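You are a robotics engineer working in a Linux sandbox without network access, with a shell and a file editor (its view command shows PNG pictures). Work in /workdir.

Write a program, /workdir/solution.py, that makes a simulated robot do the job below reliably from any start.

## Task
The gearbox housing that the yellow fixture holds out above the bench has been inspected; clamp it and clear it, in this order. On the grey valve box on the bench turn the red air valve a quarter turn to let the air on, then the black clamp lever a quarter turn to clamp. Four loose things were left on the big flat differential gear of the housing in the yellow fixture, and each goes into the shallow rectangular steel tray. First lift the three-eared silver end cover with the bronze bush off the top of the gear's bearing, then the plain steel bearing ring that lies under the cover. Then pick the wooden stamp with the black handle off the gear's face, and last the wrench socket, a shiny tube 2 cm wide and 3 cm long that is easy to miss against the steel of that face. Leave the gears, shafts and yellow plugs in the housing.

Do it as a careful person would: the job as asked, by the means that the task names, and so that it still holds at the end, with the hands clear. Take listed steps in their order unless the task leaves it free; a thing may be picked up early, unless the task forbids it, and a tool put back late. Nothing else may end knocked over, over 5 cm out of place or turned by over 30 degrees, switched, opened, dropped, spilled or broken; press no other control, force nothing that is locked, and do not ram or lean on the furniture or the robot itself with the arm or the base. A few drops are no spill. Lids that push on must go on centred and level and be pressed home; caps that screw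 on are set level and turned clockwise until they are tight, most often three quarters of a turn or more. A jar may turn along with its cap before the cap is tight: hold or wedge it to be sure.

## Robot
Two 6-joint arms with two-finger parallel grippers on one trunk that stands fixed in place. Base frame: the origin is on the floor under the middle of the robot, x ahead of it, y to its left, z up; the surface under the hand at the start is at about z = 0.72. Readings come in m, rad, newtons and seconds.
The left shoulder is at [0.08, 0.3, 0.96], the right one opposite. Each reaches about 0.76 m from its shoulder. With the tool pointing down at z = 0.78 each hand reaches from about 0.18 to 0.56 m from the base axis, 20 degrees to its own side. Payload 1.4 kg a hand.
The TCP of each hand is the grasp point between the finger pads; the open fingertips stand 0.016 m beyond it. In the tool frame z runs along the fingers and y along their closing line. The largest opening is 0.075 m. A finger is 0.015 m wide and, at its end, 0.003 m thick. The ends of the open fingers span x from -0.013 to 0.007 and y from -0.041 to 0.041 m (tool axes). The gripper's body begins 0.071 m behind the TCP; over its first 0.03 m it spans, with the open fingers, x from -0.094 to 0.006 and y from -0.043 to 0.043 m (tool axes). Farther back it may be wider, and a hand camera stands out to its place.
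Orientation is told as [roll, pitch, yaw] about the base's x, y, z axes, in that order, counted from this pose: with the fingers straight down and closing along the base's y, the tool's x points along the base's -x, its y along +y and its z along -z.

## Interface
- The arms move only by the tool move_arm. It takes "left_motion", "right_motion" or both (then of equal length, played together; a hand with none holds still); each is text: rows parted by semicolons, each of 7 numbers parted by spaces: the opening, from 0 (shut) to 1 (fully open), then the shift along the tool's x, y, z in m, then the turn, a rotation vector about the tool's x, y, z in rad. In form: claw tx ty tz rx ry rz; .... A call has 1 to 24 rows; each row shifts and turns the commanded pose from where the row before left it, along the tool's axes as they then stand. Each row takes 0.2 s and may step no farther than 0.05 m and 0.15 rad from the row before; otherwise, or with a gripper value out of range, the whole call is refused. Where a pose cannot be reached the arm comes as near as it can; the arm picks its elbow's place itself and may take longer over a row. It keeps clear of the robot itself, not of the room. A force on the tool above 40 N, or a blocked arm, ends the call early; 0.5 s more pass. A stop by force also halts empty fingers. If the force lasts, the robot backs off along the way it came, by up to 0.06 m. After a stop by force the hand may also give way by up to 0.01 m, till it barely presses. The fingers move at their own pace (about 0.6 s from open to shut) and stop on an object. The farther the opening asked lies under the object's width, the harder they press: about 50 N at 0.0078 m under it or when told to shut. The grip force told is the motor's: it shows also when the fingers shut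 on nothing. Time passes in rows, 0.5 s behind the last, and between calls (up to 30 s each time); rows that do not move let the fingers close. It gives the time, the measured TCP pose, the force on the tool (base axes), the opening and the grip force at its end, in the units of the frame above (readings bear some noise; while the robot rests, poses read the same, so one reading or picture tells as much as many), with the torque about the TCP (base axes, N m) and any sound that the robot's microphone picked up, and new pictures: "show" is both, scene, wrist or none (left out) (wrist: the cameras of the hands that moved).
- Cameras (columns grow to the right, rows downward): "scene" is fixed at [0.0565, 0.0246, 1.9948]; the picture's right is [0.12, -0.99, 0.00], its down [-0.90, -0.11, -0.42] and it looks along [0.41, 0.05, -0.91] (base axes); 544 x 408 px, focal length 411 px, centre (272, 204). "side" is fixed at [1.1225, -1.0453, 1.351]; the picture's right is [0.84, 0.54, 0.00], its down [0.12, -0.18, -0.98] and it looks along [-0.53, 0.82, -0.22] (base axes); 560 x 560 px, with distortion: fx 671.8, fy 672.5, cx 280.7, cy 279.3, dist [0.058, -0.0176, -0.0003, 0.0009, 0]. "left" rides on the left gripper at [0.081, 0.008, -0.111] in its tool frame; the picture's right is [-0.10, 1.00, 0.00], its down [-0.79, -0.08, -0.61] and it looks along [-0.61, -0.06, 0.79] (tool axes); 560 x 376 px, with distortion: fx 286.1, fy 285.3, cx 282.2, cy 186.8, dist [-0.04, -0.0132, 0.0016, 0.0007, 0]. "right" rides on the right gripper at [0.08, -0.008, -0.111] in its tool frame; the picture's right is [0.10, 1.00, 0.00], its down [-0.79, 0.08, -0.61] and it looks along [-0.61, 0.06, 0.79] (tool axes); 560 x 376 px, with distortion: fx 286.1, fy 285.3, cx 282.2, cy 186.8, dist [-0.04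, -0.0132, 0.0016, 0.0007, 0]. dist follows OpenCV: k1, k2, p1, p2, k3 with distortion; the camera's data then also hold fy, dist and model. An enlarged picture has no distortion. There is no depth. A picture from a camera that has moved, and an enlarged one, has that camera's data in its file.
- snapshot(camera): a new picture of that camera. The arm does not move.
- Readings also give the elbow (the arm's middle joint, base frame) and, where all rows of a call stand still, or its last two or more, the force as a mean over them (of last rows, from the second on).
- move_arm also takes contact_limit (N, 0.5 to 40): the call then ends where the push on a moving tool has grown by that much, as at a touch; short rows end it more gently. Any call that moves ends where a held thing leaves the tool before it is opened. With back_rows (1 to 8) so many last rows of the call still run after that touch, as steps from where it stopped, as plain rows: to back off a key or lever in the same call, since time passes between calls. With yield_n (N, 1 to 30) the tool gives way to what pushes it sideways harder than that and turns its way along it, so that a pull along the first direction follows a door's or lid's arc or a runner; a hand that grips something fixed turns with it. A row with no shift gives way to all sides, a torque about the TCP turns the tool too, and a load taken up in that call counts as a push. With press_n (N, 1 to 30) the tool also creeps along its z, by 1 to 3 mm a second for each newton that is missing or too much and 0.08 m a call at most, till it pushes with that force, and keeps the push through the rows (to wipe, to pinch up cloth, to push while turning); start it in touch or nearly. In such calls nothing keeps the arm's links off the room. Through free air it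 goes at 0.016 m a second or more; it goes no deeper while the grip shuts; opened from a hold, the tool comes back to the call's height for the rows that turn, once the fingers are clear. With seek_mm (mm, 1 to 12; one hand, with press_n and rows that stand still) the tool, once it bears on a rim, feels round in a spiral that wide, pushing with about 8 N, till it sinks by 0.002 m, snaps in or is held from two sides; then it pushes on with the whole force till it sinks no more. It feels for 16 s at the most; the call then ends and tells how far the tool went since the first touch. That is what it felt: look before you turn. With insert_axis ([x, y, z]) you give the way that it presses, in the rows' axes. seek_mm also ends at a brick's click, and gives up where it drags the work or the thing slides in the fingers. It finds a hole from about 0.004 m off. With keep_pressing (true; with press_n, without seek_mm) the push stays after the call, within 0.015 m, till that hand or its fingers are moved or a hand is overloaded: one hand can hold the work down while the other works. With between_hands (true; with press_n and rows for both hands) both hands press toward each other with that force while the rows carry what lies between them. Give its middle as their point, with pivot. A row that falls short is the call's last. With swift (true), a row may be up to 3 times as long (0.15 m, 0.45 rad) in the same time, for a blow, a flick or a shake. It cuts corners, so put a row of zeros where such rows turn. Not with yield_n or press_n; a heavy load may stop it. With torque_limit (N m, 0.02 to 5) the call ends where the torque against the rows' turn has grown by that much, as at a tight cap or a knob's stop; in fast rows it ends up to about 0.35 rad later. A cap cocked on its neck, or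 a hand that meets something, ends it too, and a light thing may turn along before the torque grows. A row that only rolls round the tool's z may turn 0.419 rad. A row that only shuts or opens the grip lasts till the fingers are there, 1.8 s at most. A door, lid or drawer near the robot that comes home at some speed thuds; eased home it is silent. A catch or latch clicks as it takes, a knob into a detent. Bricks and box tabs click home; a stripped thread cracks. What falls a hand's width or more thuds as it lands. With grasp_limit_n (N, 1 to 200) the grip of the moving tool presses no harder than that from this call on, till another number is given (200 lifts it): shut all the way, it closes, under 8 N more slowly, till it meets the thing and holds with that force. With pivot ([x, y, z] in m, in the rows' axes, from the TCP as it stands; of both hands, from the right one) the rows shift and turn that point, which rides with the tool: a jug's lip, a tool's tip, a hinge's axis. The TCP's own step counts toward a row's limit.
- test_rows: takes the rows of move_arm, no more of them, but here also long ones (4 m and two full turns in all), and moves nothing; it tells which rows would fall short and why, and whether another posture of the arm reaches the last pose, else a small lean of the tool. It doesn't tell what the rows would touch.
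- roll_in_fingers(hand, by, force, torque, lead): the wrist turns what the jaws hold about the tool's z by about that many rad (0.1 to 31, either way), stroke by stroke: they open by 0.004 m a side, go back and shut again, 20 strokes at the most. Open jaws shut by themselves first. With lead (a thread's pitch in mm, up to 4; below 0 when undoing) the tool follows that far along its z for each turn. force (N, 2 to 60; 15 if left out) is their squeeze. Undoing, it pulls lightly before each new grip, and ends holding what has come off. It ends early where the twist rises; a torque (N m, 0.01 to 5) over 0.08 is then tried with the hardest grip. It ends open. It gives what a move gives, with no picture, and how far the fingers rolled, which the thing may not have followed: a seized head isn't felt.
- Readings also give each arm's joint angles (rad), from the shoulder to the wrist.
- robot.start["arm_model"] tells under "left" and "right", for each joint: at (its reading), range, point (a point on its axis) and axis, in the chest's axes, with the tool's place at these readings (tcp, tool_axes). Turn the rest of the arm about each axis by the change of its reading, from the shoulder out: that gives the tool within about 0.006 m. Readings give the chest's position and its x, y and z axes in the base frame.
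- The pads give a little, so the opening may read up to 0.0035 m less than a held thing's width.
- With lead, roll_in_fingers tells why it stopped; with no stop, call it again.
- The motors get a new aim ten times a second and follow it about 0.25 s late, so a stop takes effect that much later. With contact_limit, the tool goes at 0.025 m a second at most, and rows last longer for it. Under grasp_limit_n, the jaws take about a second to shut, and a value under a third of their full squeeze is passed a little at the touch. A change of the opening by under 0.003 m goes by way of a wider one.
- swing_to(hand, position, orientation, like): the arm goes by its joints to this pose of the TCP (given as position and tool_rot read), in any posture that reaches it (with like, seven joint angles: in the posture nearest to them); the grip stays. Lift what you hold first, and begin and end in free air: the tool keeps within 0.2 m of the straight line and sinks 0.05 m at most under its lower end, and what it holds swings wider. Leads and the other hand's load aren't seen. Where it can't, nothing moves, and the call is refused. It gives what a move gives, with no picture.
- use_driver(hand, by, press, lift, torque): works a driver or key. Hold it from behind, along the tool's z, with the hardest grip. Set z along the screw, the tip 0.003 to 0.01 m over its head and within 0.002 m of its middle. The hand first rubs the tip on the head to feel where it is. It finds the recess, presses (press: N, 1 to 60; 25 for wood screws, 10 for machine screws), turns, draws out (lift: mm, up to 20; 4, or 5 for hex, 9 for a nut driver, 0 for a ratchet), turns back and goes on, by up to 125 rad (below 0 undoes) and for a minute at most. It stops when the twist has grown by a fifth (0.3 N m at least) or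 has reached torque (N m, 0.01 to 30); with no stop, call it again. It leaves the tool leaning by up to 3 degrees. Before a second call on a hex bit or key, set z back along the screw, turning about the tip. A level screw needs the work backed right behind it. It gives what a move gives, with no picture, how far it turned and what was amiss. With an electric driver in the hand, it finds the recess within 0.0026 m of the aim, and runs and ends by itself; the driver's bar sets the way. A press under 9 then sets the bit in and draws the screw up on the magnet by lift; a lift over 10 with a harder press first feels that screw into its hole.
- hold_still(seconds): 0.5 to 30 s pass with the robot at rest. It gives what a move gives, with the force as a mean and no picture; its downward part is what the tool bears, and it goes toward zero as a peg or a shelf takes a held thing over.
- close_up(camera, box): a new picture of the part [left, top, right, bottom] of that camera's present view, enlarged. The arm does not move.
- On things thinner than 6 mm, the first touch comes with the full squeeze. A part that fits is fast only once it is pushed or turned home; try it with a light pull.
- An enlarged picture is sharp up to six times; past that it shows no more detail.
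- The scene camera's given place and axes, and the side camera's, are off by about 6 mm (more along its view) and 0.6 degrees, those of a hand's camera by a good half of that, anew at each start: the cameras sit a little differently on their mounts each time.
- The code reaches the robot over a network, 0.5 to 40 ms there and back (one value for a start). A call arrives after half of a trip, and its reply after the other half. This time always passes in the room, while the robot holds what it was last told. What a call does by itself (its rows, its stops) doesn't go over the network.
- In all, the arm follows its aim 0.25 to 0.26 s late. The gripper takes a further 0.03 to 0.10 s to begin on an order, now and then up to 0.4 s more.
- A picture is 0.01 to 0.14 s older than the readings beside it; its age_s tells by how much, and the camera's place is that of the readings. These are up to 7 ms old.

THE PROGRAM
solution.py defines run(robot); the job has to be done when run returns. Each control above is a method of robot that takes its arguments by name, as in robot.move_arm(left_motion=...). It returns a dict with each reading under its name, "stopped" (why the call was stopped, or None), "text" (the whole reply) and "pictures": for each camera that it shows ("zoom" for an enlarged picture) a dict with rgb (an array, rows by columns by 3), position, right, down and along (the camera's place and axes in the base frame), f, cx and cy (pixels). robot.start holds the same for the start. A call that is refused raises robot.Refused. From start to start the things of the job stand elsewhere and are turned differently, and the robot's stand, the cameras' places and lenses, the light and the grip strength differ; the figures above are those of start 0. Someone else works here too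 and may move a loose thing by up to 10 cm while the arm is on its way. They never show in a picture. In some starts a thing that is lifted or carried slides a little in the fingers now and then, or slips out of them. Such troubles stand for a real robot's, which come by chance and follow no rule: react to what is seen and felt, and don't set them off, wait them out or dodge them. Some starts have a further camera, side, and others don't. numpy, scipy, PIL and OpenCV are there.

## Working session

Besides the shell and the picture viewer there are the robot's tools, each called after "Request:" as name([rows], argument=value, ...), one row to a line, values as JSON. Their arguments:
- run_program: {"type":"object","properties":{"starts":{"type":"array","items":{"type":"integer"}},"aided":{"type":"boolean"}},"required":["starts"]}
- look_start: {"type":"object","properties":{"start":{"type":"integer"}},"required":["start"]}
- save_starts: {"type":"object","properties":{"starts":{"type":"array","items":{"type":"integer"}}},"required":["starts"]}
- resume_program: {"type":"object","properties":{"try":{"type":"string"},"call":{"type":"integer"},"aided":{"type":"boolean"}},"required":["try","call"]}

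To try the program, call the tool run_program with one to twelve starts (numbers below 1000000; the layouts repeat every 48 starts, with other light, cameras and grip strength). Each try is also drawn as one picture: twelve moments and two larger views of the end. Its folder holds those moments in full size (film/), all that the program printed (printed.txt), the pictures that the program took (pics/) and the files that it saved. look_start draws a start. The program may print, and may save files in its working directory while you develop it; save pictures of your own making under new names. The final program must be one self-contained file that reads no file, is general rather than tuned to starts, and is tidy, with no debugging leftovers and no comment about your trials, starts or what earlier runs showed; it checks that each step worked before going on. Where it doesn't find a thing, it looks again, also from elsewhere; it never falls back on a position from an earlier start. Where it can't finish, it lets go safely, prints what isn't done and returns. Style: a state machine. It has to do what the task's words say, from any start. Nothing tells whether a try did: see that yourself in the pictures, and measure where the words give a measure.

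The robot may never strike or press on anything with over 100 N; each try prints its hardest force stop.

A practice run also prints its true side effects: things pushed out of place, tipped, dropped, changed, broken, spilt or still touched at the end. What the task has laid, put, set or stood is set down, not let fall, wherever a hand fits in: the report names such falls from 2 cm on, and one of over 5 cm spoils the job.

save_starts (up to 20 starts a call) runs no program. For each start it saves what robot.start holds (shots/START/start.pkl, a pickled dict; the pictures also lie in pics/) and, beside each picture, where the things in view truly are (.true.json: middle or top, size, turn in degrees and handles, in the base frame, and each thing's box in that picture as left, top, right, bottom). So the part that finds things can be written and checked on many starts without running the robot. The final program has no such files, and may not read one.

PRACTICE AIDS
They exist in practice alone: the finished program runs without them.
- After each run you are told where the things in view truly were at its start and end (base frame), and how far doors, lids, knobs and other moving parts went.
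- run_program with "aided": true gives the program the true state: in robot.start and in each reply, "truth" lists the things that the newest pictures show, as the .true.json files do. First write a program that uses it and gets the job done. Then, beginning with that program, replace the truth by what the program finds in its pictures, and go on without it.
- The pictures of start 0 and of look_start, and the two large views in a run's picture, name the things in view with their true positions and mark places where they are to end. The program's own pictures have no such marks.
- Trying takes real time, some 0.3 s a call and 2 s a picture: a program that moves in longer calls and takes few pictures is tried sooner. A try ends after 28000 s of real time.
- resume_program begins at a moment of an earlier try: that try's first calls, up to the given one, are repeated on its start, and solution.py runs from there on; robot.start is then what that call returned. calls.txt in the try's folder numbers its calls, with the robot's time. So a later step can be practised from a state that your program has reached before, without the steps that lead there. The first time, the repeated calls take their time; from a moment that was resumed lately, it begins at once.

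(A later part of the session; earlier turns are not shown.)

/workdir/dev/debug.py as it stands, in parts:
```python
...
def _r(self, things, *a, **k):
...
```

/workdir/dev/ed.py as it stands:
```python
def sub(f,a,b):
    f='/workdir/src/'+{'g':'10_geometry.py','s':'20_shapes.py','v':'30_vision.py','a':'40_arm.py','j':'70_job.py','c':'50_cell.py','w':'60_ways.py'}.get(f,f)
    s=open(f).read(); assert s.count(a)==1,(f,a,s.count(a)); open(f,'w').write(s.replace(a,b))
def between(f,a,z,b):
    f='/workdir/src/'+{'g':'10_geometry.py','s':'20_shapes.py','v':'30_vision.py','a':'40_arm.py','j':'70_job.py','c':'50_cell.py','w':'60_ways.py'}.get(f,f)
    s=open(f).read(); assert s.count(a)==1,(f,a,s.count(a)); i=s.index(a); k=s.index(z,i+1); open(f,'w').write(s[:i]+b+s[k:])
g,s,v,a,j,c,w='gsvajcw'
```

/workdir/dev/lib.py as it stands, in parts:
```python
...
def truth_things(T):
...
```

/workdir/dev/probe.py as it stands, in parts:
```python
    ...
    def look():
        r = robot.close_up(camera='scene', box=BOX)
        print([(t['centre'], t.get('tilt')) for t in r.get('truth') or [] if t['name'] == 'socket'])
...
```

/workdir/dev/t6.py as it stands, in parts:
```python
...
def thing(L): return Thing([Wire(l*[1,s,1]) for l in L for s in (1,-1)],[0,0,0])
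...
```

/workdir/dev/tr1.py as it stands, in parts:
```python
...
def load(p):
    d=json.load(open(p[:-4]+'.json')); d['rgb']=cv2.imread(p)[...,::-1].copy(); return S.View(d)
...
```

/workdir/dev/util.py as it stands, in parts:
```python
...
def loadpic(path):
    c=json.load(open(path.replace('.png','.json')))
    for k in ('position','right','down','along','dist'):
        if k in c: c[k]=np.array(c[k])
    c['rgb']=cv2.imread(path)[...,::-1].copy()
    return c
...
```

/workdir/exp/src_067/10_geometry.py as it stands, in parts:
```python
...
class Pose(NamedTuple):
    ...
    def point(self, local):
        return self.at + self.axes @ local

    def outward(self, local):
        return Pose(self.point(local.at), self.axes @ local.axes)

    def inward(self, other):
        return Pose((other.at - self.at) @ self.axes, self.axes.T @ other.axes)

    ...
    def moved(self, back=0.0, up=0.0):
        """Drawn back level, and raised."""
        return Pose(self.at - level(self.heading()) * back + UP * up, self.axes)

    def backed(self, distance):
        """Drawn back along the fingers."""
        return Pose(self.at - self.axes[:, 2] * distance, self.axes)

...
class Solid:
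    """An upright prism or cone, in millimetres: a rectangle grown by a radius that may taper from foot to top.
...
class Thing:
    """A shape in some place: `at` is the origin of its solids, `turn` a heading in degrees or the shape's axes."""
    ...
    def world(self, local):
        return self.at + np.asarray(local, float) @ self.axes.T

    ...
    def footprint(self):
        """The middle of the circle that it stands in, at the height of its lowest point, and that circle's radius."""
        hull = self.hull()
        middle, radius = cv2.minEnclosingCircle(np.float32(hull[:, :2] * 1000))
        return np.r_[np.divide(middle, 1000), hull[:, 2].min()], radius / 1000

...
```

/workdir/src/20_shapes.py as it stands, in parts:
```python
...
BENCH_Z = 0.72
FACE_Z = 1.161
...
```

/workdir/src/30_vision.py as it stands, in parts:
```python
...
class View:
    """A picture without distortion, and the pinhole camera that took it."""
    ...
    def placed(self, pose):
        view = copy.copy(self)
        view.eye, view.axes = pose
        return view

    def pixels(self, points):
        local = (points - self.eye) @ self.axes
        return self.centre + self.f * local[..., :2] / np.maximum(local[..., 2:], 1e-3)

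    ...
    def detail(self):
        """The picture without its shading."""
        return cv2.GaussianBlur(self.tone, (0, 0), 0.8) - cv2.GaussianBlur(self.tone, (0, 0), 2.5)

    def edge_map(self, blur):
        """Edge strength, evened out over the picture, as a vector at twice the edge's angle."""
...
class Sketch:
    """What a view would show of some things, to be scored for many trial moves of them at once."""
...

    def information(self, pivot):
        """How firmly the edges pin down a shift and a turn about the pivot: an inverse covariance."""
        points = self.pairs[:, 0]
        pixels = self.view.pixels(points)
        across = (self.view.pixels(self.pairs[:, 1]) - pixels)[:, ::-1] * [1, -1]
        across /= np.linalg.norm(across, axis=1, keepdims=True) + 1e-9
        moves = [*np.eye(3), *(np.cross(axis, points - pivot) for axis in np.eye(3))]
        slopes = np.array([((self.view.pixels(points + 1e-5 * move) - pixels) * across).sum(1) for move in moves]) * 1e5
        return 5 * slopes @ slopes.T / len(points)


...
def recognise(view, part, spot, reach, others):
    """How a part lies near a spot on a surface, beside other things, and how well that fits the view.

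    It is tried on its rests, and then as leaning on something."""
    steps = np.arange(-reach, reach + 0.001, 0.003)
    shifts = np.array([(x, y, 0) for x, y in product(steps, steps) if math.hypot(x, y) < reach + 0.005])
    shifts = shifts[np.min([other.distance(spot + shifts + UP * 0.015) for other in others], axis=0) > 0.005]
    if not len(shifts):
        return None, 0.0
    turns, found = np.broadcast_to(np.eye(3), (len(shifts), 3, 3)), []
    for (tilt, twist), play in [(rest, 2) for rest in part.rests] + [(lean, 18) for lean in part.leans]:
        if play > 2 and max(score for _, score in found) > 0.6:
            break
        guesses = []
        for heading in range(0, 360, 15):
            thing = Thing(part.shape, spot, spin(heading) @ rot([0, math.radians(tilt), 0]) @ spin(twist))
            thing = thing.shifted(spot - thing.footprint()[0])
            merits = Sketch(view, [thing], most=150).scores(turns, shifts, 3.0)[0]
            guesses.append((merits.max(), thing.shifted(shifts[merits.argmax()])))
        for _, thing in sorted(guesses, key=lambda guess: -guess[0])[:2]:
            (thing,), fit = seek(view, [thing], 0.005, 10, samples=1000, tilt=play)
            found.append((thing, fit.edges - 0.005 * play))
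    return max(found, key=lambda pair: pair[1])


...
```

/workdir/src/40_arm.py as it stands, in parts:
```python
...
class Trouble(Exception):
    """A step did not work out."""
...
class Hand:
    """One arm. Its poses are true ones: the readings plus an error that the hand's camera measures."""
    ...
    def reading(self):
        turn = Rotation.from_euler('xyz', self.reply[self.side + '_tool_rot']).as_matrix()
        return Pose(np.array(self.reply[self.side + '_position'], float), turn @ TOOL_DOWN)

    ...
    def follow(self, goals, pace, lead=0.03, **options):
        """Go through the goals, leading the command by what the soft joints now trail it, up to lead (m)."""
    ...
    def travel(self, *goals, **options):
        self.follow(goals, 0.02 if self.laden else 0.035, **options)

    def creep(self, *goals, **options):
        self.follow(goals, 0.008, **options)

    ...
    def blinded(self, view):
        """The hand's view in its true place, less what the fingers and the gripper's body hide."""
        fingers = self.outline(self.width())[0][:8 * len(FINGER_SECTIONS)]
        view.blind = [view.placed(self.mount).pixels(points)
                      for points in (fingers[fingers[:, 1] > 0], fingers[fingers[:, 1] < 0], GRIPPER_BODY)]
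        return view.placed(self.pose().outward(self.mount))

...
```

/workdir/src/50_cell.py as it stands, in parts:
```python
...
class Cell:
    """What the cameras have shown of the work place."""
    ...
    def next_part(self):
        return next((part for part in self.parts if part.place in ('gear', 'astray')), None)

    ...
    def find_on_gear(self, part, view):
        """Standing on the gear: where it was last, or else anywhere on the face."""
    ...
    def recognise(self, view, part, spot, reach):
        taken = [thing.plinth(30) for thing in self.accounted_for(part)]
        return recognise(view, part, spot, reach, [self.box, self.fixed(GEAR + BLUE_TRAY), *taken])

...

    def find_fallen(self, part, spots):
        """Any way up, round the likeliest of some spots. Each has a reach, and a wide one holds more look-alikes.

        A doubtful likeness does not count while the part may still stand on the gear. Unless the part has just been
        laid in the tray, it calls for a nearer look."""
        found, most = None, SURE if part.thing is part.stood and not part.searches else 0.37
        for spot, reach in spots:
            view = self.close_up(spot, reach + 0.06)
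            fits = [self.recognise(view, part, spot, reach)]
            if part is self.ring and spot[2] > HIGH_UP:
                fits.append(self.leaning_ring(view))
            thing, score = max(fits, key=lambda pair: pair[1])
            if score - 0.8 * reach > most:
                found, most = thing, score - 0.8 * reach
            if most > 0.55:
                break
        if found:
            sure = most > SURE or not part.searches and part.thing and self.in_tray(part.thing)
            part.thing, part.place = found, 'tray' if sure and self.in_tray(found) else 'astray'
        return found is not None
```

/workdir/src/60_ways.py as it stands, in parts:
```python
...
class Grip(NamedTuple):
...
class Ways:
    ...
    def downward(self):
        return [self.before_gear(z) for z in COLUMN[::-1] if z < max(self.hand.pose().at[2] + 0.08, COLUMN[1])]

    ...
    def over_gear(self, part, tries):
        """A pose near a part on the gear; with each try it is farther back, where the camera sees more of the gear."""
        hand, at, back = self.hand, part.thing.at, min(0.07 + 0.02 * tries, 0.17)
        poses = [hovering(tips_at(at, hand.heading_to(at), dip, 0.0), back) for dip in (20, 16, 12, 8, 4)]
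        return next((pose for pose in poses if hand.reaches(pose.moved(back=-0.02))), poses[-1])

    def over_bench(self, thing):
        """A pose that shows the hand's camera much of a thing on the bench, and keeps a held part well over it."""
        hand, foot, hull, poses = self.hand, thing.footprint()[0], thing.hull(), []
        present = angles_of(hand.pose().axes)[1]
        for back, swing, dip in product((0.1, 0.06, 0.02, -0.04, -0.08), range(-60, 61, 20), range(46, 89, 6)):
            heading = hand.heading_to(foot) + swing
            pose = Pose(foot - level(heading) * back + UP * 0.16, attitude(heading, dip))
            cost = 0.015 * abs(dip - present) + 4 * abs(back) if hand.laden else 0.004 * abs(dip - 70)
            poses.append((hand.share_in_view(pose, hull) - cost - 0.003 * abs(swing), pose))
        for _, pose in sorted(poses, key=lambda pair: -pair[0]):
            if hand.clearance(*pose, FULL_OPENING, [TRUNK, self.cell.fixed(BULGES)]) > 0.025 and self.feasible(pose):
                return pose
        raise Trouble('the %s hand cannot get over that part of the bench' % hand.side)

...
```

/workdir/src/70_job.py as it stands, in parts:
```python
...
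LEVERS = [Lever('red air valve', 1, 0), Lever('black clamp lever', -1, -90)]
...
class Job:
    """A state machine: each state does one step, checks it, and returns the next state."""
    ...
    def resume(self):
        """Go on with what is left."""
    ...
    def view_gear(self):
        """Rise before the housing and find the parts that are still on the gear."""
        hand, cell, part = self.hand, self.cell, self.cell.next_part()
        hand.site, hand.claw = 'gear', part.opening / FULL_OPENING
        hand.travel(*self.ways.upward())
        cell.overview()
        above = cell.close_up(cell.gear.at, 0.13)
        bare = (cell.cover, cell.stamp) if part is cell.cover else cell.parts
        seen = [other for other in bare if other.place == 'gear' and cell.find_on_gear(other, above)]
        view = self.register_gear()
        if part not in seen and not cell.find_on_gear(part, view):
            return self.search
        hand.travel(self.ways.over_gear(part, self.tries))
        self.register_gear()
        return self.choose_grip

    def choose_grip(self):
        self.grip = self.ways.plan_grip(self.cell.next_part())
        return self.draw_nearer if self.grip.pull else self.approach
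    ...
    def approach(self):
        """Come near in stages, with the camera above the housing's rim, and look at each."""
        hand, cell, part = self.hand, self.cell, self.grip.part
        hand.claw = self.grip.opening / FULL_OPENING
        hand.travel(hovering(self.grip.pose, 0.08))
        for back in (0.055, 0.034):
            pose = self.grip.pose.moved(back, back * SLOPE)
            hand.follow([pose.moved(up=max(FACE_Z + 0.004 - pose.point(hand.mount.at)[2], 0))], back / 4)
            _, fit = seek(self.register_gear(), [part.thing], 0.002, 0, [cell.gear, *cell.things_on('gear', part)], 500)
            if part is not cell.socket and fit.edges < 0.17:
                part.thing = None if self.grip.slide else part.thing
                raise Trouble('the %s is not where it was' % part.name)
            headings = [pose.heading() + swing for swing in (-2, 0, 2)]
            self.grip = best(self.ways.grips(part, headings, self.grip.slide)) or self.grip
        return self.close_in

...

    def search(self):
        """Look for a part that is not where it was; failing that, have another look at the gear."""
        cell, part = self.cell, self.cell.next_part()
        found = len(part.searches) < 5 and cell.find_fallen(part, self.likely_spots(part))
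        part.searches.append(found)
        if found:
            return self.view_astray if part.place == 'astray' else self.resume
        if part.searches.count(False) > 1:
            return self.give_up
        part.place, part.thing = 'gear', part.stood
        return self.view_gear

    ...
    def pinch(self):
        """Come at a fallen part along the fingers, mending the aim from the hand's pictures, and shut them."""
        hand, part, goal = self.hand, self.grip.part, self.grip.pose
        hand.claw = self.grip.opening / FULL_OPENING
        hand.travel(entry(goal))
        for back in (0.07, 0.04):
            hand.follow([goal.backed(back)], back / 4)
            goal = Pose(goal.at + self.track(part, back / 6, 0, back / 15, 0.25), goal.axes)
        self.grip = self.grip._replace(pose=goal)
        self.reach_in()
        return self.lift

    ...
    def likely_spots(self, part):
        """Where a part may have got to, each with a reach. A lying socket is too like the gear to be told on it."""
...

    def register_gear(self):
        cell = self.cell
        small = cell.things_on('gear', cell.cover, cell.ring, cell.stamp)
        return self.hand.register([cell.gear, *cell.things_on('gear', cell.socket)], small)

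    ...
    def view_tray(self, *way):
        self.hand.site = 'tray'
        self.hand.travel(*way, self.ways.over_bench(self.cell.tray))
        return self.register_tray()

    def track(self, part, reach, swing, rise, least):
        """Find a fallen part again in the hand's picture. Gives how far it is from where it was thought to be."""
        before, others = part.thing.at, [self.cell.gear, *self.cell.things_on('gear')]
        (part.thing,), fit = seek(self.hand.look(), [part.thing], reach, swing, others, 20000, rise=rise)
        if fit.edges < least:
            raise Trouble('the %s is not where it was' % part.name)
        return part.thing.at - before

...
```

View /tmp/s1.png

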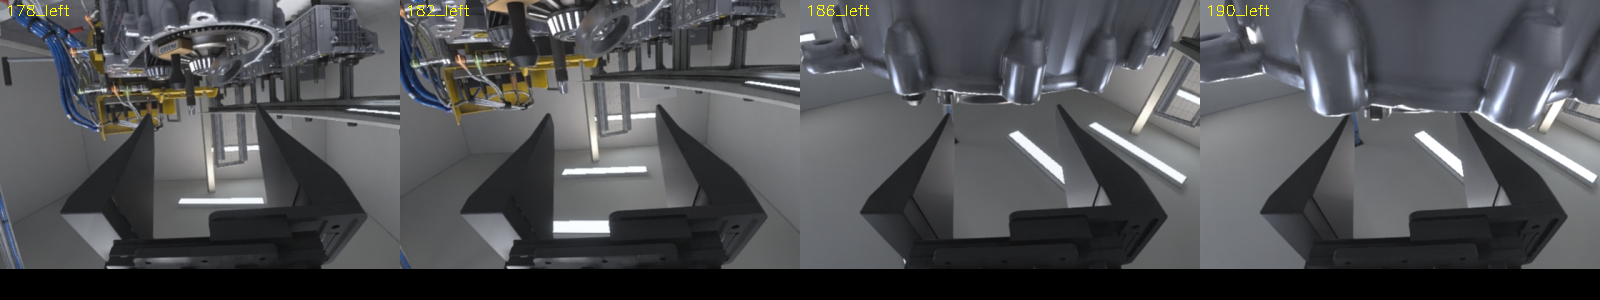

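```bash
cd /workdir/dev && cat /tmp/u2b.txt; python - <<'E'
from ed import *
sub(w,'''    def over_bench(self, thing):
''','''    def over_rim(self, pose):
        """A pose at the gear, raised as far as lets the hand's camera see over the housing's rim."""
        return pose.moved(up=max(FACE_Z + 0.004 - pose.point(self.hand.mount.at)[2], 0))

    def over_bench(self, thing):
''')
sub(j,'''            hand.follow([pose.moved(up=max(FACE_Z + 0.004 - pose.point(hand.mount.at)[2], 0))], back / 4)
''','''            hand.follow([self.ways.over_rim(pose)], back / 4)
''')
sub(j,'''                part.thing = None if self.grip.slide else part.thing
''','''                if self.grip.slide:
                    part.thing = None
                elif part is cell.stamp and self.tries > 1:
                    part.place = 'astray'
''')
sub(j,'''        hand.travel(self.ways.over_gear(part, self.tries))
        self.register_gear()
        return self.choose_grip
''','''        hand.travel(self.ways.over_gear(part, self.tries))
        view = self.register_gear()
        if not (cell.stamp.stood or cell.find_on_gear(cell.stamp, view)):
            raise Trouble('the stamp, which the hand has to pass, is not in sight')
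        return self.choose_grip
''')
sub(j,'''        for back in (0.07, 0.04):
            hand.follow([goal.backed(back)], back / 4)
            goal = Pose(goal.at + self.track(part, back / 6, 0, back / 15, 0.25), goal.axes)
        self.grip''','''        for back in (0.07, 0.04):
            pose = goal.backed(back)
            hand.follow([self.ways.over_rim(pose) if hand.site == 'gear' else pose], back / 4)
            goal = Pose(goal.at + self.track(part, back / 6, 0, back / 15, 0.25), goal.axes)
        hand.creep(goal.backed(0.04))
        self.grip''')
sub(c,'''    def find_fallen(self, part, spots):
        """Any way up, round the likeliest of some spots. Each has a reach, and a wide one holds more look-alikes.
''','''    def find_fallen(self, part, sights):
        """Any way up, in the likeliest of some sights: a view, a spot and a reach. A wide one holds more look-alikes.
''')
sub(c,'''        for spot, reach in spots:
            view = self.close_up(spot, reach + 0.06)
''','''        for view, spot, reach in sights:
''')
between(j,'''    def search(self):''','''        part.searches.append(found)''','''    def search(self):
        """Look from above for a part that is not where it was; failing that, at the gear again, then from low down."""
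        cell, part = self.cell, self.cell.next_part()
        above = ((cell.close_up(spot, reach + 0.06), spot, reach) for spot, reach in self.likely_spots(part))
        rounds = [above, self.low_sights()] if part.searches else [above]
        found = len(part.searches) < 5 and any(cell.find_fallen(part, sights) for sights in rounds)
''')
sub(j,'''    def register_gear(self):
''','''    def low_sights(self):
        """The hand's own views of the bench before the housing, which may hide it from above."""
        self.hand.claw = 1.0
        self.view_tray(*self.ways.downward())
        for y in (-0.18, -0.05, 0.08):
            patch = Thing([Solid((0, 20), 85)], self.cell.gear.world([-0.2, y, BENCH_Z - FACE_Z]))
            self.hand.travel(*self.ways.downward(), self.ways.over_bench(patch))
            yield self.hand.look(), patch.at, 0.085

    def register_gear(self):
''')
E
cat > hook5.py <<'E'


# ================================================================ resume hook: survey from stored pictures
import json as _json, glob as _glob
_CFG = _json.load(open('/workdir/dev/resume.json'))
def _pic(f):
    c = _json.load(open(f[:-3] + 'json')); c['rgb'] = cv2.imread(f)[..., ::-1].copy(); return c
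class _Replay:
    def __init__(self, r):
        self._r, self.now = r, r.start
        self.cfg = min(_CFG, key=lambda c: abs(c['time'] - r.start['time_s']))
        self.dir = '/workdir/runs/%s/pics/' % self.cfg['run']
        self.start = _pk.load(open('/workdir/shots/%s/start.pkl' % self.cfg['run'].split('start')[1], 'rb'))
        self.zooms = sorted(_glob.glob(self.dir + '00?_zoom.png'))
    def close_up(self, **k):
        return {'pictures': {'zoom': _pic(self.zooms.pop(0))}} if self.zooms else self._r.close_up(**k)
    def __getattr__(self, k): return getattr(self._r, k)
_survey5 = Job.survey
def _sv5(self):
    _survey5(self); r = self.robot._r; r.zooms = []; cfg = r.cfg; cell = self.cell
    self.turned, self.hand = 2, self.ways.hand
    for h in self.hands: h.reply = r.now; h.command = h.reading(); h.adrift = True
    cell.levers = [Thing(l.shape, l.at, cell.box.yaw + L.stop) for l, L in zip(cell.levers, LEVERS)]
    scenes = sorted(_glob.glob(r.dir + '*_scene.png'))
    cell.backdrop = np.median([View(_pic(f)).detail() for f in scenes[1:4]], axis=0)
    above = View(_pic([f for f in sorted(_glob.glob(r.dir + '*_zoom.png')) if f > scenes[1]][0]))
    for p in (cell.cover, cell.stamp, cell.socket): cell.find_on_gear(p, above)
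    for p, at in zip(cell.parts, cfg['laid']): p.place, p.thing = 'tray', Thing(p.shape, [*at, 0.724])
    part = cell.next_part(); part.place = cfg.get('place', 'astray'); self.hand.site = 'gear'
    self.grip = Grip(part, self.hand.pose(), part.opening, part.widths, 0)
    return self.recover
_sv5.__name__ = 'survey'; Job.survey = _sv5
_resume5 = Job.resume
def _rs5(self):
    if self.cell.parts[len(self.robot._r.cfg['laid'])].place == 'tray': print('RECOVERED'); return None
    return _resume5(self)
_rs5.__name__ = 'resume'; Job.resume = _rs5
_run5 = run
def run(robot): _run5(_Replay(robot))
E
cd ..; sed -n '137,140p' runs/081_start8039/calls.txt; sed -n '86,88p' runs/081_start8043/calls.txt; awk '$1>=226 && $1<=246' runs/081_start8055/calls.txt | tr '\n' ';'
```

```text
137 214.1 s move_arm
138 214.8 s swing_to
139 218.0 s move_arm
140 220.4 s move_arm
86 129.5 s move_arm
87 130.2 s swing_to
88 133.5 s move_arm
226 447.7 s snapshot;227 447.7 s close_up;228 450.2 s hold_still;229 450.2 s snapshot;230 451.3 s snapshot;231 452.1 s close_up;232 454.5 s move_arm;233 454.5 s snapshot;234 455.2 s close_up;235 457.6 s move_arm;236 457.6 s snapshot;237 458.4 s close_up;238 458.9 s close_up;239 466.1 s move_arm;240 466.1 s snapshot;241 466.2 s close_up;242 468.9 s hold_still;243 468.9 s snapshot;244 470.4 s move_arm;245 471.4 s hold_still;246 471.4 s snapshot;
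```

Request:
save_starts(starts=[8039,8043,8055])

```text
shots/8039: start.pkl, pics/000_scene.true.json, pics/000_right.true.json, pics/000_left.true.json, pics/000_side.true.json
shots/8043: start.pkl, pics/000_scene.true.json, pics/000_right.true.json, pics/000_left.true.json, pics/000_side.true.json
shots/8055: start.pkl, pics/000_scene.true.json, pics/000_right.true.json, pics/000_left.true.json, pics/000_side.true.json
```

```bash
cd /workdir && cat > dev/resume.json <<'E'
[{"run":"081_start8039","time":214.1,"laid":[[0.4,-0.001]]},
 {"run":"081_start8043","time":129.5,"laid":[]},
 {"run":"081_start8055","time":466.1,"laid":[[0.355,-0.118],[0.3,-0.185]],"place":"gear"}]
E
cat src/*.py dev/debug.py dev/hook5.py > solution.py; python -m py_compile solution.py; cat > /tmp/lg.sh <<'E'
#!/bin/sh
# usage: lg.sh run [pattern-from]
L=$(find /workdir/runs/$1* -name log.txt | head -1)
awk "/${2:-STATE}/{f=1} f" $L | sed 's/  */ /g; s/ off \[.*//; s/ lag .* w / w /; s/ elbow.*//; s/ real [0-9]*$//; s/ F \[.*//' | grep -v "seek other\|seek steel" | cut -c1-150
E
chmod +x /tmp/lg.sh; cat /tmp/u2b.txt
```

```text
51 bad 0 2.4 s each
```

Request:
resume_program(try="081_start8043", call=86, aided=true)

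```text
start 8043: the program ran to its end; ended at 1022 s after 220 calls; force stops 0; side effects: none; picture: runs/084_start8043/film.png
truly, at the start (base frame, m): red air valve middle [0.58, -0.146, 0.794], turned to 0.0 degrees (shut 0.0, open 90.0); black clamp lever middle [0.596, -0.255, 0.794], turned to 90.0 degrees (shut 0.0, open 90.0); bearing end cover middle [0.63, 0.246, 1.227], turned -90.0 degrees; steel drip tray middle [0.344, -0.192, 0.732], turned 55.0 degrees; bearing outer ring middle [0.627, 0.249, 1.209], turned -90.0 degrees; inspection stamp middle [0.558, 0.208, 1.195], turned -59.0 degrees; socket middle [0.565, 0.29, 1.175], turned -90.0 degrees; taper roller bearing middle [0.56, 0.31, 0.735], turned -90.0 degrees; taper roller bearing middle [0.56, 0.23, 0.735], turned -60.0 degrees; taper roller bearing middle [0.56, 0.15, 0.735], turned -30.0 degrees; blue parts tray middle [0.61, 0.19, 0.729], turned -90.0 degrees; plugs drawer middle [0.386, -0.07, 0.597], slid to 0.0 (shut 0.0, open 0.36); taper roller bearing middle [0.56, 0.07, 0.735], turned 0.0 degrees; bolts drawer middle [0.386, -0.57, 0.597], slid to 0.0 (shut 0.0, open 0.36); differential gear middle [0.627, 0.249, 1.111], turned -39.0 degrees; gauge power key middle [0.628, -0.63, 0.855], slid to -0.0 (shut 0.0, open 0.002)
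truly, at the end (base frame, m): red air valve middle [0.596, -0.13, 0.794], turned to 90.0 degrees (shut 0.0, open 90.0); black clamp lever middle [0.58, -0.271, 0.794], turned to -0.0 degrees (shut 0.0, open 90.0); bearing end cover middle [0.486, 0.19, 0.743], turned -132.0 degrees; steel drip tray middle [0.344, -0.192, 0.732], turned 55.0 degrees; bearing outer ring middle [0.627, 0.249, 1.209], turned -90.0 degrees; inspection stamp middle [0.562, 0.187, 1.195], turned -63.0 degrees; socket middle [0.565, 0.29, 1.175], turned -90.0 degrees; bronze bush middle [0.488, 0.19, 0.733], slid to 0.0 (shut 0.0, open 0.011); taper roller bearing middle [0.56, 0.23, 0.735], turned -60.0 degrees; taper roller bearing middle [0.56, 0.31, 0.735], turned -90.0 degrees; taper roller bearing middle [0.56, 0.15, 0.735], turned -30.0 degrees; blue parts tray middle [0.611, 0.19, 0.729], turned -90.0 degrees; taper roller bearing middle [0.56, 0.07, 0.735], turned 0.0 degrees; differential gear middle [0.627, 0.249, 1.111], turned -39.0 degrees; short-pinion output shaft middle [0.682, 0.135, 1.082], turned -22.0 degrees; gearbox housing middle [0.706, 0.218, 1.061], turned -39.0 degrees
truly, parts that move: red air valve turns from 0 (shut) to 90 (open) degrees: 0 at the start, 0 to 90 on the way, 90 at the end; black clamp lever turns from 0 (shut) to 90 (open) degrees: 90 at the start, -0 to 90 on the way, -0 at the end; plugs drawer slides from 0 (shut) to 360 (open) mm: 0 at the start, 0 to 0 on the way, 0 at the end; bolts drawer slides from 0 (shut) to 360 (open) mm: 0 at the start, 0 to 0 on the way, 0 at the end; gauge power key slides from 0 (shut) to 2 (open) mm: -0 at the start, -0 to -0 on the way, -0 at the end; gauge plunger slides from 0 (shut) to 37 (open) mm: -0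 at the start, -0 to -0 on the way, -0 at the end; gauge lifting lever turns from 0 (shut) to 60 (open) degrees: -0 at the start, -0 to -0 on the way, -0 at the end; bronze bush slides from 0 (shut) to 11 (open) mm: 0 at the start, 0 to 0 on the way, 0 at the end
Setback: the fingers did not get the end cover.
Setback: the fingers did not get the end cover.
Setback: the fingers did not get the end cover.
Setback: the fingers did not get the end cover.
Not done: the end cover, the bearing ring, the stamp, the socket.
[1022.2] END real 985
```

Request:
resume_program(try="081_start8039", call=137, aided=true)

```text
start 8039: the program ran to its end; ended at 303 s after 51 calls; force stops 0; side effects: none; picture: runs/085_start8039/film.png
truly, at the start (base frame, m): red air valve middle [0.58, -0.146, 0.794], turned to 0.0 degrees (shut 0.0, open 90.0); black clamp lever middle [0.596, -0.255, 0.794], turned to 90.0 degrees (shut 0.0, open 90.0); bearing end cover middle [0.63, 0.246, 1.227], turned -90.0 degrees; steel drip tray middle [0.365, 0.022, 0.732], turned -149.0 degrees; bearing outer ring middle [0.627, 0.249, 1.209], turned -90.0 degrees; inspection stamp middle [0.558, 0.208, 1.195], turned -59.0 degrees; socket middle [0.565, 0.29, 1.175], turned -90.0 degrees; taper roller bearing middle [0.56, 0.31, 0.735], turned -90.0 degrees; taper roller bearing middle [0.56, 0.23, 0.735], turned -60.0 degrees; taper roller bearing middle [0.56, 0.15, 0.735], turned -30.0 degrees; blue parts tray middle [0.61, 0.19, 0.729], turned -90.0 degrees; plugs drawer middle [0.386, -0.07, 0.597], slid to 0.0 (shut 0.0, open 0.36); taper roller bearing middle [0.56, 0.07, 0.735], turned 0.0 degrees; differential gear middle [0.627, 0.249, 1.111], turned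 -39.0 degrees; gauge plunger middle [0.64, -0.63, 0.801], slid to -0.0 (shut 0.0, open 0.037)
truly, at the end (base frame, m): red air valve middle [0.596, -0.13, 0.794], turned to 90.0 degrees (shut 0.0, open 90.0); black clamp lever middle [0.58, -0.271, 0.794], turned to -0.0 degrees (shut 0.0, open 90.0); bearing end cover middle [0.4, -0.001, 0.734], turned -130.0 degrees; steel drip tray middle [0.365, 0.022, 0.732], turned -149.0 degrees; bearing outer ring middle [0.311, 0.05, 0.732], turned -94.0 degrees; inspection stamp middle [0.558, 0.209, 1.195], turned -59.0 degrees; socket middle [0.565, 0.29, 1.175], turned -90.0 degrees; bronze bush middle [0.4, -0.001, 0.745], slid to 0.0 (shut 0.0, open 0.011); taper roller bearing middle [0.56, 0.07, 0.735], turned 0.0 degrees; taper roller bearing middle [0.56, 0.15, 0.735], turned -30.0 degrees; taper roller bearing middle [0.56, 0.23, 0.735], turned -60.0 degrees; plugs drawer middle [0.386, -0.07, 0.597], slid to 0.0 (shut 0.0, open 0.36); blue parts tray middle [0.61, 0.19, 0.729], turned -90.0 degrees; bolts drawer middle [0.386, -0.57, 0.597], slid to 0.0 (shut 0.0, open 0.36); gauge plunger middle [0.64, -0.63, 0.801], slid to -0.0 (shut 0.0, open 0.037); short-pinion output shaft middle [0.682, 0.135, 1.082], turned -22.0 degrees
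truly, parts that move: red air valve turns from 0 (shut) to 90 (open) degrees: 0 at the start, 0 to 90 on the way, 90 at the end; black clamp lever turns from 0 (shut) to 90 (open) degrees: 90 at the start, -0 to 90 on the way, -0 at the end; plugs drawer slides from 0 (shut) to 360 (open) mm: 0 at the start, 0 to 0 on the way, 0 at the end; gauge plunger slides from 0 (shut) to 37 (open) mm: -0 at the start, -0 to -0 on the way, -0 at the end; bronze bush slides from 0 (shut) to 11 (open) mm: 0 at the start, 0 to 0 on the way, 0 at the end; yellow clamp jaw slides from -3 (shut) to 40 (open) mm: 0.7 at the start, 0.7 to 0.7 on the way, 0.7 at the end; bolts drawer slides from 0 (shut) to 360 (open) mm: 0 at the start, 0 to 0 on the way, 0 at the end
RECOVERED
Not done: the stamp, the socket.
[302.2] END real 166
```

```bash
cd /workdir && /tmp/lg.sh 084 "STATE recover" | head -64; echo ...; /tmp/lg.sh 084 "STATE recover" | tail -n +65 | grep "plan_pinch\|TROUBLE\|jaws\|TRUTH\|STATE" | cut -c1-130 | head -40
```

```text
[ 0.0] STATE recover end cover
[142.2] move [ 466.5 257. 1392.7] dip 5 miss [-5.3 1.3 4.5] w 75.2
[142.2] STATE search end cover
[144.2] move [ 397.4 266.8 1270. ] dip 30 miss [ 3.3 -0. -3.9] w 75.2
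[144.2] TRUTH red air valve [ 596. -130. 794.] None tilt None None
[144.2] TRUTH black clamp lever [ 580. -271. 794.] None tilt None None
[144.2] TRUTH bearing end cover [475. 197. 745.] -130.0 tilt 140 [0.703, 0.787]
[144.2] TRUTH steel drip tray [ 344. -192. 732.] 55.0 tilt 0 [0.72, 0.745]
[144.2] TRUTH bearing outer ring [ 627. 249. 1209.] -90.0 tilt 0 [1.201, 1.217]
[144.2] TRUTH inspection stamp [ 562. 187. 1195.] -63.0 tilt 0 [1.161, 1.229]
[144.2] TRUTH socket [ 565. 290. 1175.] -90.0 tilt 0 [1.161, 1.189]
[144.2] changes 24 1
[144.2] recognise bearing end cover 25 spot [459.2 185.4 720. ] foot [471.1 193.4 719.8] tilt 139 e 0.39
[160.5] move [ 338.4 112.5 1270. ] dip 30 miss [ 3.1 -4.2 -2.5] w 75.2
[160.5] changes 27 1
[160.5] recognise bearing end cover 28 spot [459.2 185.4 720. ] foot [470.8 193.3 719.8] tilt 139 e 0.38
[177.2] move [ 235. 20.8 1270. ] dip 30 miss [-2.3 2.9 0.7] w 75.2
[177.2] changes 30 1
[177.2] recognise bearing end cover 31 spot [459.2 185.4 720. ] foot [470.9 193.3 719.8] tilt 139 e 0.39
[177.2] recognise bearing end cover 32 spot [ 626.2 243. 1161. ] foot [ 643.6 202.1 1160.3] tilt 137 e 0.29
[177.2] STATE view_gear end cover
[207.4] move [ 397.4 266.8 1270. ] dip 30 miss [4.8 1.8 2.5] w 44.8
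[207.4] seek bearing end cover [33] at [ 631.3 233. 1217. ] yaw 62 moved [ 2.2 -8. 0. ] e 0.23 t 0.02
[207.4] seek bearing end cover [34] at [ 630.1 231.7 1217. ] yaw 91 moved [ 0.9 -9.3 0. ] e 0.24 t 0.02
[207.4] seek bearing end cover [35] at [ 630.7 232.1 1217. ] yaw 124 moved [ 1.5 -8.8 0. ] e 0.24 t 0.02
[207.4] seek bearing end cover [36] at [ 630.2 231.8 1217. ] yaw 156 moved [ 1. -9.2 0. ] e 0.21 t 0.02
[207.4] seek inspection stamp [37] at [ 552.9 200.2 1161. ] yaw -78 moved [-4.5 -2.4 0. ] e 0.26 t 0.10
[207.4] seek inspection stamp [38] at [ 695. 237.5 1161. ] yaw 74 moved [-9.2 -5.5 0. ] e 0.17 t 0.01
[207.4] seek inspection stamp [39] at [ 717.1 260.3 1161. ] yaw -80 moved [ 23.3 -21.7 0. ] e 0.22 t 0.01
[207.4] seek inspection stamp [40] at [ 689.7 309.5 1161. ] yaw -39 moved [24.5 -1.1 0. ] e 0.24 t 0.01
[207.4] seek inspection stamp [41] at [ 631.7 334. 1161. ] yaw -6 moved [ 5.5 13. 0. ] e 0.30 t 0.01
[207.4] seek inspection stamp [42] at [ 587.5 325.6 1161. ] yaw 24 moved [ 0.3 15. 0. ] e 0.38 t 0.01
[207.4] seek inspection stamp [43] at [ 536.5 261.9 1161. ] yaw 79 moved [-22.1 -20.1 0. ] e 0.23 t 0.01
[207.4] seek inspection stamp [44] at [ 536.3 224.7 1161. ] yaw -73 moved [-11.9 -18.3 0. ] e 0.23 t 0.01
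[207.4] seek inspection stamp [45] at [ 561.5 181.1 1161. ] yaw -57 moved [ 2.8 -22.9 0. ] e 0.39 t 0.39
[207.4] seek inspection stamp [46] at [ 561.7 181.1 1161. ] yaw -58 moved [-25.5 5.6 0. ] e 0.43 t 0.39
[207.4] seek inspection stamp [47] at [ 611.3 175.5 1161. ] yaw -20 moved [-14.9 10.5 0. ] e 0.24 t 0.02
[207.4] seek inspection stamp [48] at [ 678.3 198.6 1161. ] yaw 57 moved [13.1 23.1 0. ] e 0.19 t 0.01
[207.4] seek inspection stamp [49] at [ 678.6 199.9 1161. ] yaw 55 moved [-15.2 -4.1 0. ] e 0.21 t 0.01
[207.4] seek inspection stamp [50] at [ 561.9 181.2 1161. ] yaw -63 moved [0.3 0.1 0. ] e 0.55 t 0.39
[207.4] register gear 51 e 0.32
[207.4] seek bearing end cover [52] at [ 637.8 241.8 1217. ] yaw 61 moved [8.6 0.9 0. ] e 0.11 t 0.15
[207.4] seek bearing end cover [53] at [ 632.8 242.1 1217. ] yaw 77 moved [3.6 1.1 0. ] e 0.14 t 0.15
[207.4] seek bearing end cover [54] at [ 635.8 241.4 1217. ] yaw 125 moved [6.6 0.4 0. ] e 0.12 t 0.16
[207.4] seek bearing end cover [55] at [ 640.3 241.5 1217. ] yaw 147 moved [11.1 0.5 0. ] e 0.11 t 0.14
[207.4] STATE search end cover
[207.4] changes 57 1
[207.4] recognise bearing end cover 58 spot [459.2 185.4 720. ] foot [471. 193.4 719.8] tilt 139 e 0.39
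[233.9] move [ 338.4 112.5 1270. ] dip 30 miss [-3.6 -3. -0.8] w 44.8
[233.9] changes 60 1
[233.9] recognise bearing end cover 61 spot [459.2 185.4 720. ] foot [471.1 193.4 719.8] tilt 139 e 0.39
[252.6] move [ 235. 20.8 1270. ] dip 30 miss [-1.3 1.1 -1.3] w 44.8
[252.6] changes 63 1
[252.6] recognise bearing end cover 64 spot [459.2 185.4 720. ] foot [471.1 193.4 719.8] tilt 139 e 0.38
[252.6] recognise bearing end cover 65 spot [ 626.2 243. 1161. ] foot [ 643.4 201.7 1160.1] tilt 137 e 0.28
[297.1] move [ 301.2 -113.2 880. ] dip 70 miss [-0. 0. -2.6] w 74.9
[297.1] register tray 66 e 0.70
[304.4] move [344.8 118.3 880. ] dip 70 miss [ 2.5 -2.7 3.4] w 74.9
[304.4] recognise bearing end cover 67 spot [427.3 61.8 720. ] foot [482.1 97.8 719.5] tilt 138 e 0.57
[325.0] move [331. 221.5 880. ] dip 70 miss [-3.2 2.3 -3.7] w 74.9
[325.0] recognise bearing end cover 68 spot [426.5 191.8 720. ] foot [470.8 199.2 721.3] tilt 137 e 0.60
[345.0] move [325.9 315.4 880. ] dip 70 miss [1.4 2.9 2.3] w 74.9
[345.0] recognise bearing end cover 69 spot [425.7 321.8 720. ] foot [476.4 299.8 721.5] tilt 142 e 0.59
[345.0] STATE view_astray end cover
...
[373.1] plan_pinch [489.1 170.7 781.8] [-35. 54. 17.3] local [-20.5 35.5 4. ] opening 42 merit -6.9
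[373.1] STATE pinch end cover
[398.5] jaws 0.11999999999999997 0.0101
[399.9] jaws 0.0 0.0
[399.9] TROUBLE the fingers did not get the end cover
[399.9] STATE recover end cover
[402.8] STATE search end cover
[406.6] TRUTH bearing end cover [486. 190. 743.] -132.0 tilt 168 [0.721, 0.765]
[546.4] STATE view_astray end cover
[567.2] plan_pinch [468.4 308.5 767.6] [-89.8 66. 47.3] local [-24. 0. 9.5] opening 43 merit -10.0
[567.2] STATE pinch end cover
[600.3] jaws 0.13333333333333333 0.0091
[600.3] TROUBLE the fingers did not get the end cover
[600.3] STATE recover end cover
[601.7] jaws 0.5733333333333334 0.0426
[604.4] STATE search end cover
[743.8] STATE view_astray end cover
[766.2] plan_pinch [467.9 292.9 769.4] [-89.6 84. 47.1] local [-23.2 6.2 9.5] opening 43 merit -12.0
[766.2] STATE pinch end cover
[799.1] jaws 0.13333333333333333 0.0095
[799.1] TROUBLE the fingers did not get the end cover
[799.1] STATE recover end cover
[800.5] jaws 0.5733333333333334 0.0432
[803.4] STATE search end cover
[954.9] STATE view_astray end cover
[981.7] plan_pinch [469.5 294. 766.2] [ 90.1 66. -47.2] local [12. 20.8 9.5] opening 43 merit -10.0
[981.7] STATE pinch end cover
[1015.3] jaws 0.13333333333333333 0.0097
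[1015.3] TROUBLE the fingers did not get the end cover
[1015.3] STATE recover end cover
[1016.6] jaws 0.5733333333333334 0.0428
[1019.4] STATE search end cover
[1019.4] STATE give_up end cover
```

```bash
cd /workdir && python - <<'E'
import cv2,glob,numpy as np
d='/workdir/runs/084_start8043'
ims=[cv2.resize(cv2.imread(glob.glob(d+'/**/d%03d.jpg'%n,recursive=True)[0]),(560,376),interpolation=cv2.INTER_AREA) for n in (67,68,69,71,73,74)]
cv2.imwrite('/tmp/s1.png',np.vstack([np.hstack(ims[:3]),np.hstack(ims[3:])]))
E
/tmp/lg.sh 084 "STATE view_astray" | head -42 | cut -c1-125
```

```text
[345.0] STATE view_astray end cover
[367.4] move [ 273.9 -134.6 880. ] dip 82 miss [-4. -2.9 -3.8] w 74.9
[367.4] register tray 70 e 0.65
[373.1] move [374. 224.1 881.3] dip 70 miss [ 4.5 -1.1 3.7] w 74.9
[373.1] recognise bearing end cover 71 spot [470.8 199.2 720. ] foot [473.2 197.1 720.2] tilt 137 e 0.68
[373.1] seek bearing end cover [72] at [470.2 193.8 755.9] yaw 77 moved [-0.5 0.2 0.7] e 0.69 t 0.00
[373.1] plan_pinch [489.1 170.7 781.8] [-35. 54. 17.3] local [-20.5 35.5 4. ] opening 42 merit -6.9
[373.1] STATE pinch end cover
[385.1] move [439.5 181.9 893.6] dip 54 miss [-2.5 2.8 -4.4] w 41.9
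[386.7] move [445.7 180.5 835.9] dip 54 miss [-1.3 0.4 0.9] w 41.9
[386.7] seek bearing end cover [73] at [469.8 195.1 756.3] yaw 77 moved [-0.3 1.3 0.4] e 0.67 t 0.00
[389.4] move [464. 177.6 813.1] dip 54 miss [ 4.8 -0.7 2.4] w 41.9
[389.4] seek bearing end cover [74] at [470.1 197. 755.9] yaw 77 moved [ 0.3 2. -0.4] e 0.59 t 0.00
[391.8] move [464.3 179.5 812.6] dip 54 miss [-1.2 -0.6 0.4] w 41.9
[392.9] move [473.6 177.4 801.1] dip 54 miss [ 2.2 -0.6 0.9] w 41.9
[394.8] aim [473.6 177.4 801.1] from [ 2.2 -0.6 0.9] to [-0.2 0.5 -0.6] dip 53.9
[396.0] move [482.8 175.3 789.5] dip 54 miss [ 1.9 -0.4 0.6] w 41.9
[396.0] aim [482.8 175.3 789.5] from [ 1.9 -0.4 0.6] to [ 1.9 -0.4 0.6] dip 54.4
[397.1] move [489. 173.9 781.7] dip 54 miss [ 0.2 -0.5 0.6] w 41.9
[397.1] aim [489. 173.9 781.7] from [ 0.2 -0.5 0.6] to [ 0.2 -0.5 0.6] dip 54.3
[398.5] jaws 0.11999999999999997 0.0101
[399.9] jaws 0.0 0.0
[399.9] TROUBLE the fingers did not get the end cover
[399.9] STATE recover end cover
[402.8] move [471.8 178.1 854.6] dip 54 miss [-0.7 -0.3 4.6] w 0.0
[402.8] STATE search end cover
[406.6] move [ 397.4 266.8 1270. ] dip 30 miss [-0.1 0.5 -5.3] w 0.0
[406.6] TRUTH bearing end cover [486. 190. 743.] -132.0 tilt 168 [0.721, 0.765]
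[406.6] changes 76 1
[406.6] recognise bearing end cover 77 spot [469.9 176.1 720. ] foot [487.4 181.5 719.9] tilt 179 e 0.29
[427.6] move [ 338.4 112.5 1270. ] dip 30 miss [ 0.8 -2.5 0.1] w 0.0
[427.6] changes 79 1
[427.6] recognise bearing end cover 80 spot [469.9 176.1 720. ] foot [487.4 181.2 719.7] tilt 179 e 0.28
[444.5] move [ 235. 20.8 1270. ] dip 30 miss [-1.8 1.1 -0.2] w 0.0
[444.5] changes 82 1
[444.5] recognise bearing end cover 83 spot [469.9 176.1 720. ] foot [487.4 181.3 719.7] tilt 179 e 0.28
[444.5] recognise bearing end cover 84 spot [472.7 200.6 720. ] foot [487.3 181.1 719.7] tilt 179 e 0.25
[444.5] recognise bearing end cover 85 spot [ 626.2 243. 1161. ] foot [ 635.7 199.5 1160.5] tilt 137 e 0.28
[500.8] move [ 273.9 -134.6 880. ] dip 82 miss [-0.2 -0.5 -3.6] w 74.6
[500.8] register tray 86 e 0.71
[507.1] move [344.8 118.3 880. ] dip 70 miss [ 2.2 -1.5 4. ] w 74.6
[507.1] recognise bearing end cover 87 spot [427.3 61.8 720. ] foot [494.6 86.7 719.9] tilt 139 e 0.58
```

View /tmp/s1.png

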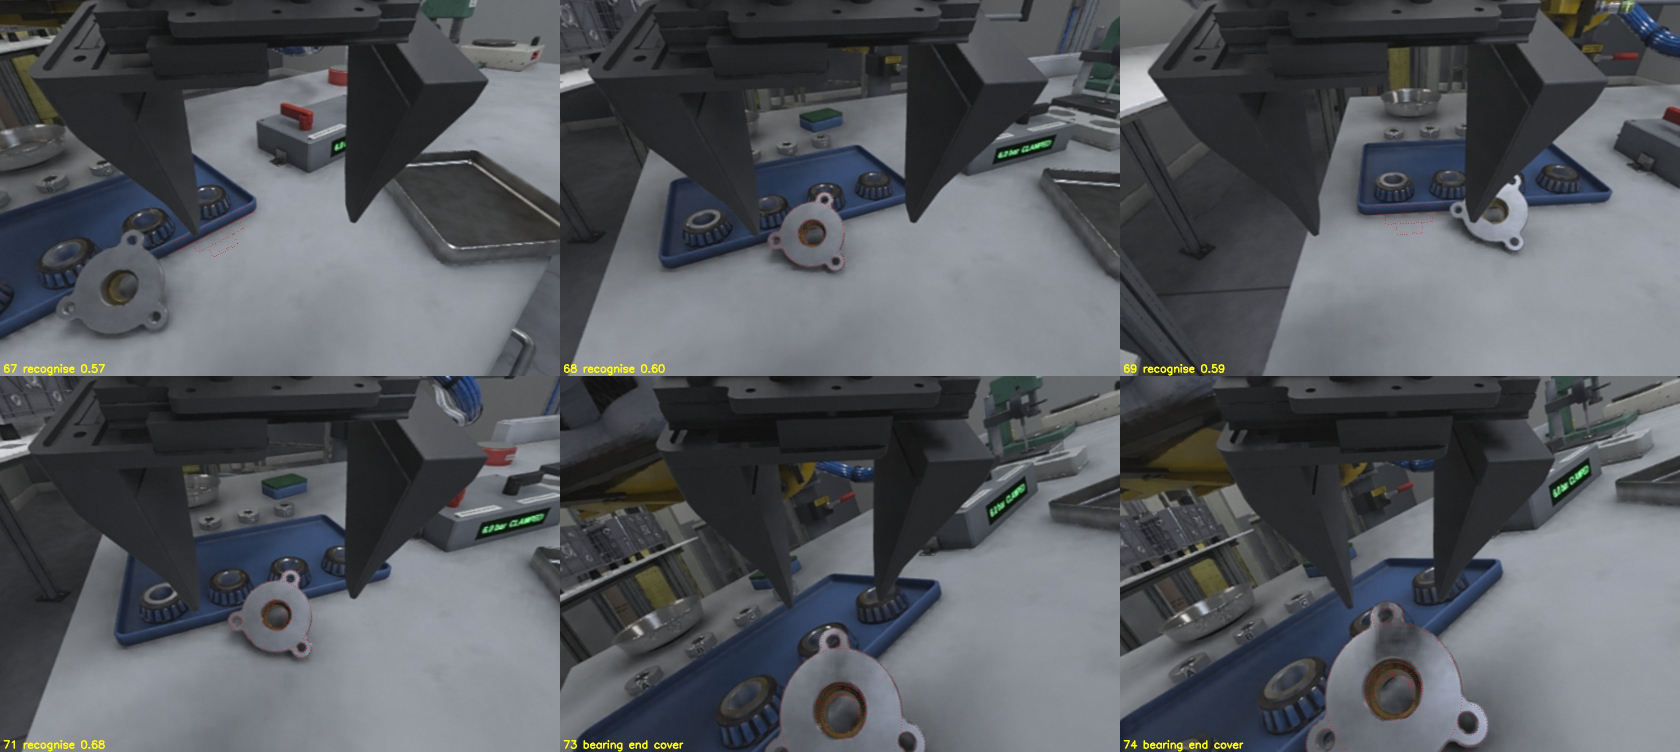

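```bash
cd /workdir/dev && export OMP_NUM_THREADS=1 OPENBLAS_NUM_THREADS=1; python - <<'E'
from ed import *
sub(v,'''    def information(self, pivot):
''','''    def all_round(self):
        """The edge score with all directions counting alike, so that a straight line cannot pass for a thing."""
        if not len(self.pairs):
            return 0.0
        starts, ends = self.view.pixels(self.pairs).swapaxes(0, 1)
        slants = np.exp(2j * np.angle((ends - starts) @ [1, 1j]))
        seen = cv2.remap(self.view.edge_map(0), np.float32(starts[None]), None, cv2.INTER_LINEAR)[0] @ [1, 1j]
        return np.average((seen / slants).real, weights=1 / np.maximum((slants / slants[:, None]).real, 0).sum(1))

    def information(self, pivot):
''')
sub(v,'''            found.append((thing, fit.edges - 0.005 * play))
''','''            found.append((thing, min(fit.edges, Sketch(view, [thing]).all_round()) - 0.005 * play))
''')
E
cat > u6.py <<'E'
from lib import *
import sys
class R: pass
d='../runs/084_start8043/'
L=pickle.load(open(glob.glob(d+'**/look066.pkl',recursive=True)[0],'rb'))
pics=[View(loadpic(f)) for f in sorted(glob.glob(d+'pics/*_left.png'))]
k=int(np.argmin([np.abs(p.rgb.astype(int)-cv2.imdecode(L['jpg'],1)).mean() for p in pics]))
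corr=Pose(pics[k].eye,pics[k].axes).inward(Pose(L['eye'],L['axes']))
r=R(); r.start=load(8043)[0]; hand=Hand(r,'left'); cell=Cell(r,[hand]); th=truth_things(load(8043)[1]); cell.gear=th['gear']; cell.box=th['box']
for i,y in [[(1,.0618),(2,.1918),(10,.1918)],[(3,.3218),(9,.0618),(11,.3218)]][int(sys.argv[1])]:
    p=pics[k+i]; hand.blinded(p); p=p.placed(Pose(p.eye,p.axes).outward(corr)); t0=time.time()
    t,e=cell.recognise(p,cell.cover,np.array([.427,y,.72]),.085); print(i,y,t.footprint()[0],'tilt %.0f e %.2f'%(np.degrees(np.arccos(t.axes[2,2])),e),'%.0f s'%(time.time()-t0),flush=True)
E
python u6.py 0 & python u6.py 1; wait
```

```text
1 0.0618 [0.4893 0.0969 0.7095] tilt 39 e 0.26 18 s
3 0.3218 [0.5101 0.3227 0.7195] tilt 178 e 0.24 19 s
2 0.1918 [0.4703 0.2135 0.7207] tilt 138 e 0.63 11 s
9 0.0618 [0.504  0.0452 0.7201] tilt 138 e 0.47 10 s
11 0.3218 [0.4823 0.3093 0.7206] tilt 140 e 0.21 19 s
10 0.1918 [0.4866 0.194  0.7209] tilt 168 e 0.56 20 s
```

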